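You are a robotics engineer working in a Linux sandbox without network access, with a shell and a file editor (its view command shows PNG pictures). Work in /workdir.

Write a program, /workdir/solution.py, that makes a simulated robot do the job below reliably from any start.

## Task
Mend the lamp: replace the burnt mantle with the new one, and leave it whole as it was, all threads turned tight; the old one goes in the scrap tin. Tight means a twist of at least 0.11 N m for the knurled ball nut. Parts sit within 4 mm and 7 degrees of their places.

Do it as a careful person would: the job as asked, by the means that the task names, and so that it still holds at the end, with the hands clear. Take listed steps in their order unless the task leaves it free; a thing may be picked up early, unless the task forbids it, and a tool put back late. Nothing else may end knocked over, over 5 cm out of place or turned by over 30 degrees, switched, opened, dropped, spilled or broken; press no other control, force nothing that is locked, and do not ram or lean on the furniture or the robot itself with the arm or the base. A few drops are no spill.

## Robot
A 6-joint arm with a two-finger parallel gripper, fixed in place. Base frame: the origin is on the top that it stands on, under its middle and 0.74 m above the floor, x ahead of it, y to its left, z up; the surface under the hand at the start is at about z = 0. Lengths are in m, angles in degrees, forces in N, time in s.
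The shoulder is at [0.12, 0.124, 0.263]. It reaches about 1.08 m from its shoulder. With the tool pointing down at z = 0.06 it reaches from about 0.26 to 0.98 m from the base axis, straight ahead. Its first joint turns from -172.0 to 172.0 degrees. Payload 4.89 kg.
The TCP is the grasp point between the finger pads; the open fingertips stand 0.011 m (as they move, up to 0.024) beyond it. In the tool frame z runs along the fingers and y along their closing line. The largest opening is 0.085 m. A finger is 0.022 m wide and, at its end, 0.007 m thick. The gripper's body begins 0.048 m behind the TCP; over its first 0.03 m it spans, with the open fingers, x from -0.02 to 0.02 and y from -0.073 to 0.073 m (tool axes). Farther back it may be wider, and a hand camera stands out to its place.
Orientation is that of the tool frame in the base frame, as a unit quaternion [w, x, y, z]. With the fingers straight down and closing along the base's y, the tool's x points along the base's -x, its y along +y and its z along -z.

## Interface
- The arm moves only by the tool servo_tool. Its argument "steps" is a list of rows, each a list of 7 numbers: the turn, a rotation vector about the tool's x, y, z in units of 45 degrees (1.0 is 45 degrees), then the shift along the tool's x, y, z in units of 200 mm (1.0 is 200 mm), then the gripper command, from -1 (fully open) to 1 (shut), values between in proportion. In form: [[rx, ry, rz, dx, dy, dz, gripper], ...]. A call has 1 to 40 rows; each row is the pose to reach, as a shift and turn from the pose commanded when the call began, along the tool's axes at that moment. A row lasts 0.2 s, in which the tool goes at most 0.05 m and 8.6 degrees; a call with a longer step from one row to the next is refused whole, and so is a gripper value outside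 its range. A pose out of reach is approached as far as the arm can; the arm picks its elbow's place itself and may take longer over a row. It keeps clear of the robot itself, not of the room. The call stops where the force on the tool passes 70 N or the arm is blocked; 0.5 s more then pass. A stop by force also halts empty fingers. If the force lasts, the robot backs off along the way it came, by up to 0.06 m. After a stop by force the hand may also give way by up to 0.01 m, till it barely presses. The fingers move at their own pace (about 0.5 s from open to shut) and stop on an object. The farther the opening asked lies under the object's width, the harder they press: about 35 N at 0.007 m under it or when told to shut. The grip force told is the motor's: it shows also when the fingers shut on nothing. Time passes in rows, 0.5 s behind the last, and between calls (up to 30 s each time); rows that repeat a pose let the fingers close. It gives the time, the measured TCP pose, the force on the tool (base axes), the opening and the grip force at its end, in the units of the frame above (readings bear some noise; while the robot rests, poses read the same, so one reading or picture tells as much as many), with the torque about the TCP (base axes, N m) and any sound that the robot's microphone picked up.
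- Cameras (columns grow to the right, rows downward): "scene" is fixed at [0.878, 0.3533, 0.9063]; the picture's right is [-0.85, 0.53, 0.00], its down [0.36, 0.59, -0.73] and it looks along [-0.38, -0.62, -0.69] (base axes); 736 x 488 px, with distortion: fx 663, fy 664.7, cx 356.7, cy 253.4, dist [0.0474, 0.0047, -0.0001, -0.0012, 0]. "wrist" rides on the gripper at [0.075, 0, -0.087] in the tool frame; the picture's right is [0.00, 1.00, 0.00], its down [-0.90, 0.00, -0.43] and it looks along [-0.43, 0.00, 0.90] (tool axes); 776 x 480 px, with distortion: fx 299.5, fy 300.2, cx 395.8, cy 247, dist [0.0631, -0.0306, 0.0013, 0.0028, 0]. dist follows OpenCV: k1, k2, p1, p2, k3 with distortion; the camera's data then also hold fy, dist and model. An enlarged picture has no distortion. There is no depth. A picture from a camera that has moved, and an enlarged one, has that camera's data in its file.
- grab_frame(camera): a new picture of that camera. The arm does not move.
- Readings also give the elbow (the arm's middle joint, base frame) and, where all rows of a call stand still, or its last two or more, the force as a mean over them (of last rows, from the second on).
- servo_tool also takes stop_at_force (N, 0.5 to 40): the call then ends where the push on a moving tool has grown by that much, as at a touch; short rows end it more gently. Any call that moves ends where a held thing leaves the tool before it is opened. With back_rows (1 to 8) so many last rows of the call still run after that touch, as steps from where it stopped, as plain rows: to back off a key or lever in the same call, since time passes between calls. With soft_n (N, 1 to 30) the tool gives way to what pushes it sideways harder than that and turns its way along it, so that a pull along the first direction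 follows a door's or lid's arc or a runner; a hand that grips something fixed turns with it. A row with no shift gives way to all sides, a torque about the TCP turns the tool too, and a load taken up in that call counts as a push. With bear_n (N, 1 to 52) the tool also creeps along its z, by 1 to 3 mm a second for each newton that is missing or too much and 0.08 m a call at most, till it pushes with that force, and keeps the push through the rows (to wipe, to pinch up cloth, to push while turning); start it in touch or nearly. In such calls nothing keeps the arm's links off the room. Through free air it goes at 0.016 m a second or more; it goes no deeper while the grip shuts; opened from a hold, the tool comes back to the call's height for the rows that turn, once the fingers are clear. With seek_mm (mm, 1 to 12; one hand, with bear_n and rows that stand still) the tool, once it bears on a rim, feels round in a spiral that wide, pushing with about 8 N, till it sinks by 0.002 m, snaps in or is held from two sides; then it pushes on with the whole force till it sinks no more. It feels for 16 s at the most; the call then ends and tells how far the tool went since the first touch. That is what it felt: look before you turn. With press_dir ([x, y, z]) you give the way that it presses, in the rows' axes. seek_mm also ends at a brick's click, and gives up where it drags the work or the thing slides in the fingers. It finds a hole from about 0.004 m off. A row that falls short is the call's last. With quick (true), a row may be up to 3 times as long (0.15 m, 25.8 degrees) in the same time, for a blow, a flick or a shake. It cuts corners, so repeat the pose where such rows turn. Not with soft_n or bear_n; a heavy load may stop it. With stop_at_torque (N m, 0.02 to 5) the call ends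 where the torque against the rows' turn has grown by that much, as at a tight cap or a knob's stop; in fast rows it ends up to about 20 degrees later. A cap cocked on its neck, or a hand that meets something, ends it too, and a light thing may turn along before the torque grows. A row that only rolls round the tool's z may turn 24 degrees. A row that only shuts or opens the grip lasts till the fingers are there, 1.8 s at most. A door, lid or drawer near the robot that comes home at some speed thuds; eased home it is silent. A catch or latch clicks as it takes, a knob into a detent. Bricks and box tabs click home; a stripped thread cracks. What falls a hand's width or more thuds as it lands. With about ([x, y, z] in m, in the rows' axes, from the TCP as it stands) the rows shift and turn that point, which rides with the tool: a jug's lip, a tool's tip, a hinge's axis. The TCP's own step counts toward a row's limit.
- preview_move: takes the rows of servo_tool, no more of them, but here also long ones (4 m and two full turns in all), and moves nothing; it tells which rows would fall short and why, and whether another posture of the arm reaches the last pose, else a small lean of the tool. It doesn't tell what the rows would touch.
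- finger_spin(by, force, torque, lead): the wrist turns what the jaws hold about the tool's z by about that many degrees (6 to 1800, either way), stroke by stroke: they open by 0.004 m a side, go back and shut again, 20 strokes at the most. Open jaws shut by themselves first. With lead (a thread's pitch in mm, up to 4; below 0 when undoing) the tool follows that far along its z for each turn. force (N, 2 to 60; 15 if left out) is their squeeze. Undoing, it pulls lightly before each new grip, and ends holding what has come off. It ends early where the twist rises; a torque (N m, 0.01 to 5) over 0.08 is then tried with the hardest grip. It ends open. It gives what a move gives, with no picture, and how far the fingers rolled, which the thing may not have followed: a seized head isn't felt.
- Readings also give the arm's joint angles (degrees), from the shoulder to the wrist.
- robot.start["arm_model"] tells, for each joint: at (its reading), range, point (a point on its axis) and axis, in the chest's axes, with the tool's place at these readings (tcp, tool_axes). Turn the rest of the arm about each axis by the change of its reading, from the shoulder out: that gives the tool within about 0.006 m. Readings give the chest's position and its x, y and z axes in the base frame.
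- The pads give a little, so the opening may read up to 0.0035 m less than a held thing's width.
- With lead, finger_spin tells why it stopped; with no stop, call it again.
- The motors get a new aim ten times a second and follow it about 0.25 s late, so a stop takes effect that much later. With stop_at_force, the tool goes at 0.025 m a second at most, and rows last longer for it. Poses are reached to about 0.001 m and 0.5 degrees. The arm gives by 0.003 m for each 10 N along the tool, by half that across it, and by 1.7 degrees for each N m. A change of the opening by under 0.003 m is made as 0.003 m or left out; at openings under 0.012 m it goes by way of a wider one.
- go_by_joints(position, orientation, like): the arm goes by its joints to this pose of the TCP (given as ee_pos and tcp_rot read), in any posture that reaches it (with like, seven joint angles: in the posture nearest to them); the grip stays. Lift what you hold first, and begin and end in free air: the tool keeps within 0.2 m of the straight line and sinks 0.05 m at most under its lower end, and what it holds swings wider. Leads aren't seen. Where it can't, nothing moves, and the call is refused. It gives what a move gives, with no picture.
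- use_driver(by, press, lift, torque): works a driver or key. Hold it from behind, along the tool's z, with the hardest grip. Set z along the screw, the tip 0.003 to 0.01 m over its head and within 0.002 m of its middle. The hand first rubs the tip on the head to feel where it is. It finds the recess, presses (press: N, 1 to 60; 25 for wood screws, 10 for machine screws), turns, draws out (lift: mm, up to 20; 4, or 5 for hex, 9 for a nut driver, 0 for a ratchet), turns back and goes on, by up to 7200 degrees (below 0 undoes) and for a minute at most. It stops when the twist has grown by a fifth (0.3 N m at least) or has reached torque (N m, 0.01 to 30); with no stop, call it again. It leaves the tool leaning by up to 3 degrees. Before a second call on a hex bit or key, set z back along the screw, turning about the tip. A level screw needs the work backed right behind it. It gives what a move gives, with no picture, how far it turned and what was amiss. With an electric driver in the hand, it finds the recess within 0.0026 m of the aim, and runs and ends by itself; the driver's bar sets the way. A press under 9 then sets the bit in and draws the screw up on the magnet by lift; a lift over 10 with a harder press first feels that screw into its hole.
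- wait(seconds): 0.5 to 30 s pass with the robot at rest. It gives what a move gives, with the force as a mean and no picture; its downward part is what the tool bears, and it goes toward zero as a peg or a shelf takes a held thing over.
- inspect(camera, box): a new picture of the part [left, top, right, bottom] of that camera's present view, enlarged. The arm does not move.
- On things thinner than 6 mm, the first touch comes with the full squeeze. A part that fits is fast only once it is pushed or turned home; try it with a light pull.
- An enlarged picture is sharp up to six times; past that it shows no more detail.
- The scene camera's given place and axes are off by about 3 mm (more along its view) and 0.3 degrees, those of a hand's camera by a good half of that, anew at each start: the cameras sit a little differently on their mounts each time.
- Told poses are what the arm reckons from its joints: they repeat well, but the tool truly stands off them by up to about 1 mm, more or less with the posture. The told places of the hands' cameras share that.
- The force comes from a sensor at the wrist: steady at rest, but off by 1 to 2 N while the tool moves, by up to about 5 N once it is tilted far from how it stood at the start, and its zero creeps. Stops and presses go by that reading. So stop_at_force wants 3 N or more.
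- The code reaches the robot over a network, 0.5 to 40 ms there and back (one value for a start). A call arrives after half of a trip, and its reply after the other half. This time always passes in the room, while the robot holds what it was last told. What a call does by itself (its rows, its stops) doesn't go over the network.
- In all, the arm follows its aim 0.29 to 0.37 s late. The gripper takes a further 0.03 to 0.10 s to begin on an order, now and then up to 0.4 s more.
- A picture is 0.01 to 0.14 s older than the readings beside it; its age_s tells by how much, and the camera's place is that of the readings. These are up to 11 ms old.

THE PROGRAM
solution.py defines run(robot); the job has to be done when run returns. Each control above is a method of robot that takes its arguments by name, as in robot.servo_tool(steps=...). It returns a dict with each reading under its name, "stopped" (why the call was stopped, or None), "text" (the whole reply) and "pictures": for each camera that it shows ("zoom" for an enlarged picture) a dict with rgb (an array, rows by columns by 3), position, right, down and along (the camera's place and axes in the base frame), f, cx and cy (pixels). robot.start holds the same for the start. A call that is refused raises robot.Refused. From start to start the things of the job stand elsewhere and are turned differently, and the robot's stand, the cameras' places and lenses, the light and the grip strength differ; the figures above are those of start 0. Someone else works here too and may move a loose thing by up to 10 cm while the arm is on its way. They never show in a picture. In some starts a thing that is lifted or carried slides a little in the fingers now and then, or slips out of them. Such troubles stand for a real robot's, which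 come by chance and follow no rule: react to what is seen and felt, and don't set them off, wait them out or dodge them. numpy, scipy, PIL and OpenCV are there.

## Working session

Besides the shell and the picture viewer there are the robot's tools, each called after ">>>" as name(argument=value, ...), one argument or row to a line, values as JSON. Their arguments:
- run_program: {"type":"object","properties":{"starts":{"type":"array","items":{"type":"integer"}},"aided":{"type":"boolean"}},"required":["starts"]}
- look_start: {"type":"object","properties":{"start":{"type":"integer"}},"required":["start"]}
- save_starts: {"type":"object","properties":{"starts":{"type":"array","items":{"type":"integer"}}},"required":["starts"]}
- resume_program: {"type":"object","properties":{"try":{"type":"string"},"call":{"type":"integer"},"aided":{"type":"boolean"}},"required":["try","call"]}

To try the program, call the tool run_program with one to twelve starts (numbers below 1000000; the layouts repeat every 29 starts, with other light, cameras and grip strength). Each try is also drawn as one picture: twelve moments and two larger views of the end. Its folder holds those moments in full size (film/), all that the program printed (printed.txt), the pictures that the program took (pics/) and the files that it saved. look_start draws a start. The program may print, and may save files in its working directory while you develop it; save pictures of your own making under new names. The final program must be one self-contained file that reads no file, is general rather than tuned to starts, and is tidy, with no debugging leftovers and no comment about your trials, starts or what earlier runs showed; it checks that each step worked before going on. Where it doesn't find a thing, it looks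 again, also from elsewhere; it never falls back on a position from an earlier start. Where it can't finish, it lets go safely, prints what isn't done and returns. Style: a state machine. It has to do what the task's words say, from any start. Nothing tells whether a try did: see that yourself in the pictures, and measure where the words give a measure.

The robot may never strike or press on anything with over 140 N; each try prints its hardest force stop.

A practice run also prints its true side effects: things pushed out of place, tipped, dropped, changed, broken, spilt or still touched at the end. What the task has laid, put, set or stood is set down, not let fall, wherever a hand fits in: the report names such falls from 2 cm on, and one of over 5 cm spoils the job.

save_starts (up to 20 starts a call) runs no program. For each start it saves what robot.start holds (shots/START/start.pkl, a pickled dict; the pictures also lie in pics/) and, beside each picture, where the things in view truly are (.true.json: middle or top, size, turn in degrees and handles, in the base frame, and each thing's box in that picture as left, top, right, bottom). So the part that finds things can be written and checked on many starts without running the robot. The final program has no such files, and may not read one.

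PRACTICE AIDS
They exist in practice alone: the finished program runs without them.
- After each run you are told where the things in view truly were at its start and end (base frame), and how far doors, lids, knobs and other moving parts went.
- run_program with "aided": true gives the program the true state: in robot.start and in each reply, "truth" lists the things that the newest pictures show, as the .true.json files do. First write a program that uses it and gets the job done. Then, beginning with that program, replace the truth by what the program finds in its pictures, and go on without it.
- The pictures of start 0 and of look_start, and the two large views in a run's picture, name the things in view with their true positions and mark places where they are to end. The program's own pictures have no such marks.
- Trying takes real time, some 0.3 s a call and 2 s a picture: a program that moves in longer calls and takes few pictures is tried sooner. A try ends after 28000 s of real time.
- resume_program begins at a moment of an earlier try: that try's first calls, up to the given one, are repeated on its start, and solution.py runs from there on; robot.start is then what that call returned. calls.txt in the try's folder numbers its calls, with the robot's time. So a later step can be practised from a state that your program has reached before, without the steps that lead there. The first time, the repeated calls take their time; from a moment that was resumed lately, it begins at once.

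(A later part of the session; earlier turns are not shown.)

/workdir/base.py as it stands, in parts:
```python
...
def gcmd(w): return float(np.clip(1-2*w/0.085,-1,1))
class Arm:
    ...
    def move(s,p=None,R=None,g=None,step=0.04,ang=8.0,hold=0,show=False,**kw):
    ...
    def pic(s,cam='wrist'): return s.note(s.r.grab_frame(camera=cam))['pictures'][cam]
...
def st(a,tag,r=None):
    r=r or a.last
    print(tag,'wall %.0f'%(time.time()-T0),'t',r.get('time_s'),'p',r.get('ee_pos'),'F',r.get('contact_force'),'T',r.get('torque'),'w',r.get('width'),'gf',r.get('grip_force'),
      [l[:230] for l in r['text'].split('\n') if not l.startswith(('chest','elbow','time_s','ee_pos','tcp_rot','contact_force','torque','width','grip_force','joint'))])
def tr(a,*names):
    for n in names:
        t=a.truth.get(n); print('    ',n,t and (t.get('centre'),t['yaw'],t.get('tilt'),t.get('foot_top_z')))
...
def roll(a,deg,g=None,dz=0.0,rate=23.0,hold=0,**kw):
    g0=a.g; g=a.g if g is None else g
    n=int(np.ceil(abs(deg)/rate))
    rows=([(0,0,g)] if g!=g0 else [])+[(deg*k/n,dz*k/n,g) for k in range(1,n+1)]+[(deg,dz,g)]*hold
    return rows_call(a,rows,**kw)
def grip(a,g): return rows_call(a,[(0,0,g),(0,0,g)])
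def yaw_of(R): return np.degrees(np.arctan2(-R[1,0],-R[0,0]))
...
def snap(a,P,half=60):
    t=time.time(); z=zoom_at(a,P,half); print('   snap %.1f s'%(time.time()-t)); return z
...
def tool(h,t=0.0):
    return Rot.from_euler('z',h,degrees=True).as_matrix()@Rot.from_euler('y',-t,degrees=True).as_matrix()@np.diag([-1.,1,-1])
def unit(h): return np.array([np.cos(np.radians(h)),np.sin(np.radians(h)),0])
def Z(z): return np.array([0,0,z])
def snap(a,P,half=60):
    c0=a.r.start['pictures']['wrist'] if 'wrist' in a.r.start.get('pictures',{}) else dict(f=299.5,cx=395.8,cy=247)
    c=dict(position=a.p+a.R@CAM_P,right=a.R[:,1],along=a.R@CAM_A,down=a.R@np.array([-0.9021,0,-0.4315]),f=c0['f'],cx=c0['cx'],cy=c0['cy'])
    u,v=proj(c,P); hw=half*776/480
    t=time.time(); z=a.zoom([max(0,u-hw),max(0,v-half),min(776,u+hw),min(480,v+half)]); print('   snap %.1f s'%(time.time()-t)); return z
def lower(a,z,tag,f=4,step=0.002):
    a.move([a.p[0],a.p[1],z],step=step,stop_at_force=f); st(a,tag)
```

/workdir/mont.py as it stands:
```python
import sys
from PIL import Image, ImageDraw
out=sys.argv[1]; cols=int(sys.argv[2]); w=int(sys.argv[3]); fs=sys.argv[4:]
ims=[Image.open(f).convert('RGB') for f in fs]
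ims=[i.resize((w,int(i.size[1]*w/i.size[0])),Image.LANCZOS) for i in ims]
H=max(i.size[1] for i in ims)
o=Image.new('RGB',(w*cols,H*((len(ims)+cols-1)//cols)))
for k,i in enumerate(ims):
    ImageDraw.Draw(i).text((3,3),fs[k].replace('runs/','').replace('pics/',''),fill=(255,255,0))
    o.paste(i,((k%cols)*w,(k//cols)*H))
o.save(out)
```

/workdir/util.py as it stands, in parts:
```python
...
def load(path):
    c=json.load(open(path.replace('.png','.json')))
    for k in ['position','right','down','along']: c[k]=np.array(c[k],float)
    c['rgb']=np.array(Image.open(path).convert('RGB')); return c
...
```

```bash
cd /workdir/runs/008_start0/pics; ls *.png | tr '\n' ' '; python3 ../../../mont.py /tmp/m.png 3 620 $(ls *.png | tail -n +3 | head -9); cd /workdir; python3 -c "
import pickle,numpy as np
from scipy.spatial.transform import Rotation as Rot
np.set_printoptions(precision=4,suppress=True)
for i in range(0,29,3):
    d=pickle.load(open(f'shots/{i}/start.pkl','rb')); c=d['pictures']['wrist']; q=d['tcp_rot']; R=Rot.from_quat(q[1:]+q[:1]).as_matrix()
    print(i,R.T@(c['position']-d['ee_pos']),R.T@c['along'],R.T@c['right'],c['f'],c['cx'],c['cy'],c['dist'][:2],d['arm_model']['point'][0],d['joint angles'])
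"
```

```text
000_scene.png 000_wrist.png 061_zoom.png 069_wrist.png 080_zoom.png 088_zoom.png 100_zoom.png 107_zoom.png 114_zoom.png 119_zoom.png 142_zoom.png 165_zoom.png 167_zoom.png 185_zoom.png 0 [ 0.0753 -0.0005 -0.0875] [-0.4315 -0.0003  0.9021] [0.0002 1.     0.0004] 299.5 395.8 247.0 [ 0.0631 -0.0306] [0.06, 0.0, 0.0] [-25.6, -13.0, 0.0, 99.8, 86.8, 90.1, -25.7]
3 [ 0.0749 -0.0002 -0.0879] [-0.4309  0.0004  0.9024] [0.0028 1.     0.0009] 299.5 395.8 247.0 [ 0.0631 -0.0306] [0.06, 0.0, 0.0] [-33.4, -16.4, 0.0, 95.6, 79.2, 90.0, -33.3]
6 [ 0.0757 -0.0003 -0.0877] [-0.4297 -0.0012  0.903 ] [-0.0003  1.      0.0011] 299.5 395.8 247.0 [ 0.0631 -0.0306] [0.06, 0.0, 0.0] [-74.2, 1.3, 0.0, 91.1, 92.4, 90.0, -74.2]
9 [ 0.0754 -0.0005 -0.0879] [-0.4294 -0.0005  0.9031] [-0.0005  1.      0.0004] 299.5 395.8 247.0 [ 0.0631 -0.0306] [0.06, 0.0, 0.0] [-76.9, -11.0, 0.0, 94.9, 83.9, 90.0, -76.9]
12 [ 0.0756 -0.0002 -0.0875] [-0.4311 -0.0013  0.9022] [-0.0013  1.      0.0008] 299.5 395.8 247.0 [ 0.0631 -0.0306] [0.06, 0.0, 0.0] [-19.6, -8.9, 0.0, 93.1, 84.1, 89.9, -19.7]
15 [ 0.0747  0.0001 -0.0879] [-0.4289  0.0003  0.9034] [ 0.0005  1.     -0.0001] 299.5 395.8 247.0 [ 0.0631 -0.0306] [0.06, 0.0, 0.0] [-55.5, 0.5, 0.0, 88.4, 88.9, 90.0, -55.5]
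18 [ 0.0755  0.0004 -0.0872] [-0.4318  0.0006  0.9019] [0.0014 1.     0.0001] 299.5 395.8 247.0 [ 0.0631 -0.0306] [0.06, 0.0, 0.0] [-64.1, -1.6, 0.0, 83.1, 81.4, 90.0, -64.1]
21 [ 0.0749  0.0005 -0.0879] [-0.4309  0.0004  0.9024] [-0.0005  1.     -0.0007] 299.5 395.8 247.0 [ 0.0631 -0.0306] [0.06, 0.0, 0.0] [37.2, -9.6, 0.0, 90.9, 81.3, 90.0, 37.2]
24 [ 0.0748  0.0001 -0.0876] [-0.4312  0.0011  0.9022] [ 0.0011  1.     -0.0007] 299.5 395.8 247.0 [ 0.0631 -0.0306] [0.06, 0.0, 0.0] [-49.4, 0.4, 0.0, 83.0, 83.3, 90.0, -49.5]
27 [ 0.0756 -0.     -0.0877] [-0.43   -0.0008  0.9029] [0.001  1.     0.0014] 299.5 395.8 247.0 [ 0.0631 -0.0306] [0.06, 0.0, 0.0] [1.2, 7.3, 0.0, 80.3, 87.6, 89.9, 1.2]
```

View /tmp/m.png

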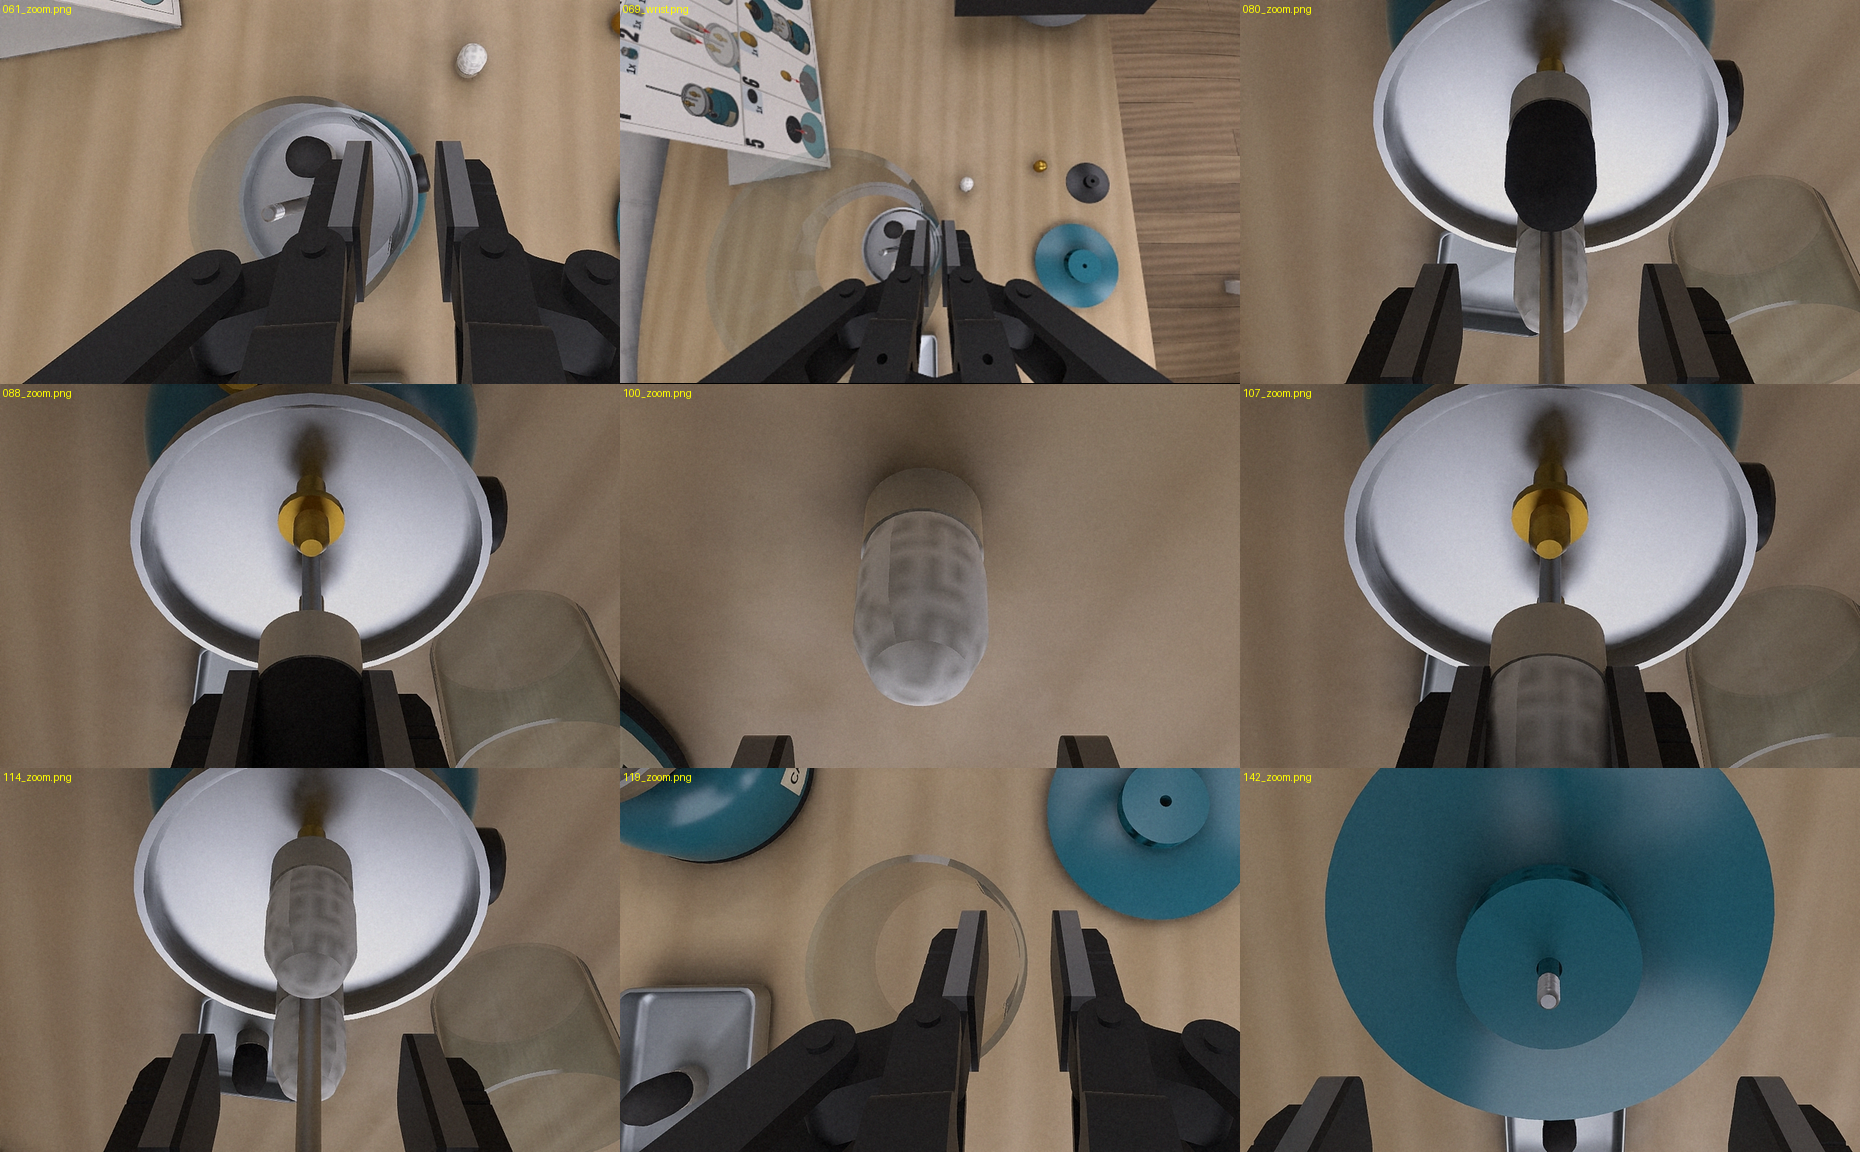

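```bash
cd /workdir; cat > e2.py <<'E'
def elbow_clear(p,R,L):
    W=p-0.242*R[:,2]; d=W[:2]-[0.06,0]; j1=np.arctan2(d[1],d[0])-np.arcsin(0.134/np.linalg.norm(d)); n=np.array([-np.sin(j1),np.cos(j1),0])
    u=np.cross(n,R[:,2]); u/=np.linalg.norm(u)
    pts=[W,W+0.1*u,W+0.1*u-0.14*n,p-0.12*R[:,2],p+R@np.array([0.07,0,-0.1]),p+R@np.array([0,0.04,-0.06]),p+R@np.array([0,-0.04,-0.06])]
    j6=np.degrees(np.arctan2(np.cross(u,R[:,0])@R[:,2],u@R[:,0]))
    return min(np.hypot(max(0,np.linalg.norm(q[:2]-L[:2])-0.072),max(0,q[2]-0.25))-0.05 for q in pts),j6
def set_heading(a,h):
    d=(yaw_of(a.R)-h+180)%360-180; j=a.last['joint angles'][6]
    if j+d>172: d-=360
    if j+d<-172: d+=360
    if abs(d)>1: roll(a,d)
def run(robot):
    a=Arm(robot)
    L=np.array(a.truth['camp lamp base']['centre']); L[2]=0
    az=np.degrees(np.arctan2(L[1],L[0]-0.06))
    back=max(0,np.linalg.norm(L)-0.72)*unit(az)
    for h in (az+90,az-90):
        a.move(L-back+0.075*unit(h)+Z(0.47)); set_heading(a,h); a.pic(); st(a,'survey'); print(a.last['joint angles']); tr(a,'camp lamp base','new mantle','scrap tin','camp lamp leaflet')
    a.move(L+Z(0.31),g=-1.0)
    for h in (az-90,az+90):
        set_heading(a,h); snap(a,L+Z(0.21),130); st(a,'calib'); print(a.last['tcp_rot']); tr(a,'camp lamp base')
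    N=np.array(a.truth['new mantle']['centre']); N[2]=0
    best=max(((min(elbow_clear(N+Z(0.034),tool(h,20),L)[0],0.06)-abs(elbow_clear(N+Z(0.034),tool(h,20),L)[1])/9000,h) for h in range(-180,180,20)))
    h=best[1]; print(best)
    a.move(N+Z(0.33),g=gcmd(0.04)); set_heading(a,h); a.move(N+Z(0.11),tool(h,20)); a.pic(); tr(a,'new mantle','camp lamp base','scrap tin')
    N2=np.array(a.truth['new mantle']['centre']); N2[2]=0
    if np.linalg.norm(N2-N)>0.003: print('MOVED',N,N2); N=N2; a.move(N+Z(0.11))
    for k in range(3):
        lower(a,0.034,'down',step=0.005); grip(a,gcmd(0.020)); st(a,'grip')
        if a.last['width']<0.021: break
        bad=False
        for q in (N+Z(0.12),N+Z(0.30),0.5*(N+L)+Z(0.30),N+Z(0.30),N+Z(0.06)):
            a.move(q); st(a,'carry')
            if a.last['stopped'] or a.last['width']<0.021: bad=True; break
        if bad: break
        lower(a,0.028,'put',f=3); grip(a,gcmd(0.04)); a.move(N+Z(0.06))
    a.pic(); tr(a,'new mantle','camp lamp base','scrap tin')
E
cat base.py e2.py > solution.py
```

```text
(no output)
```

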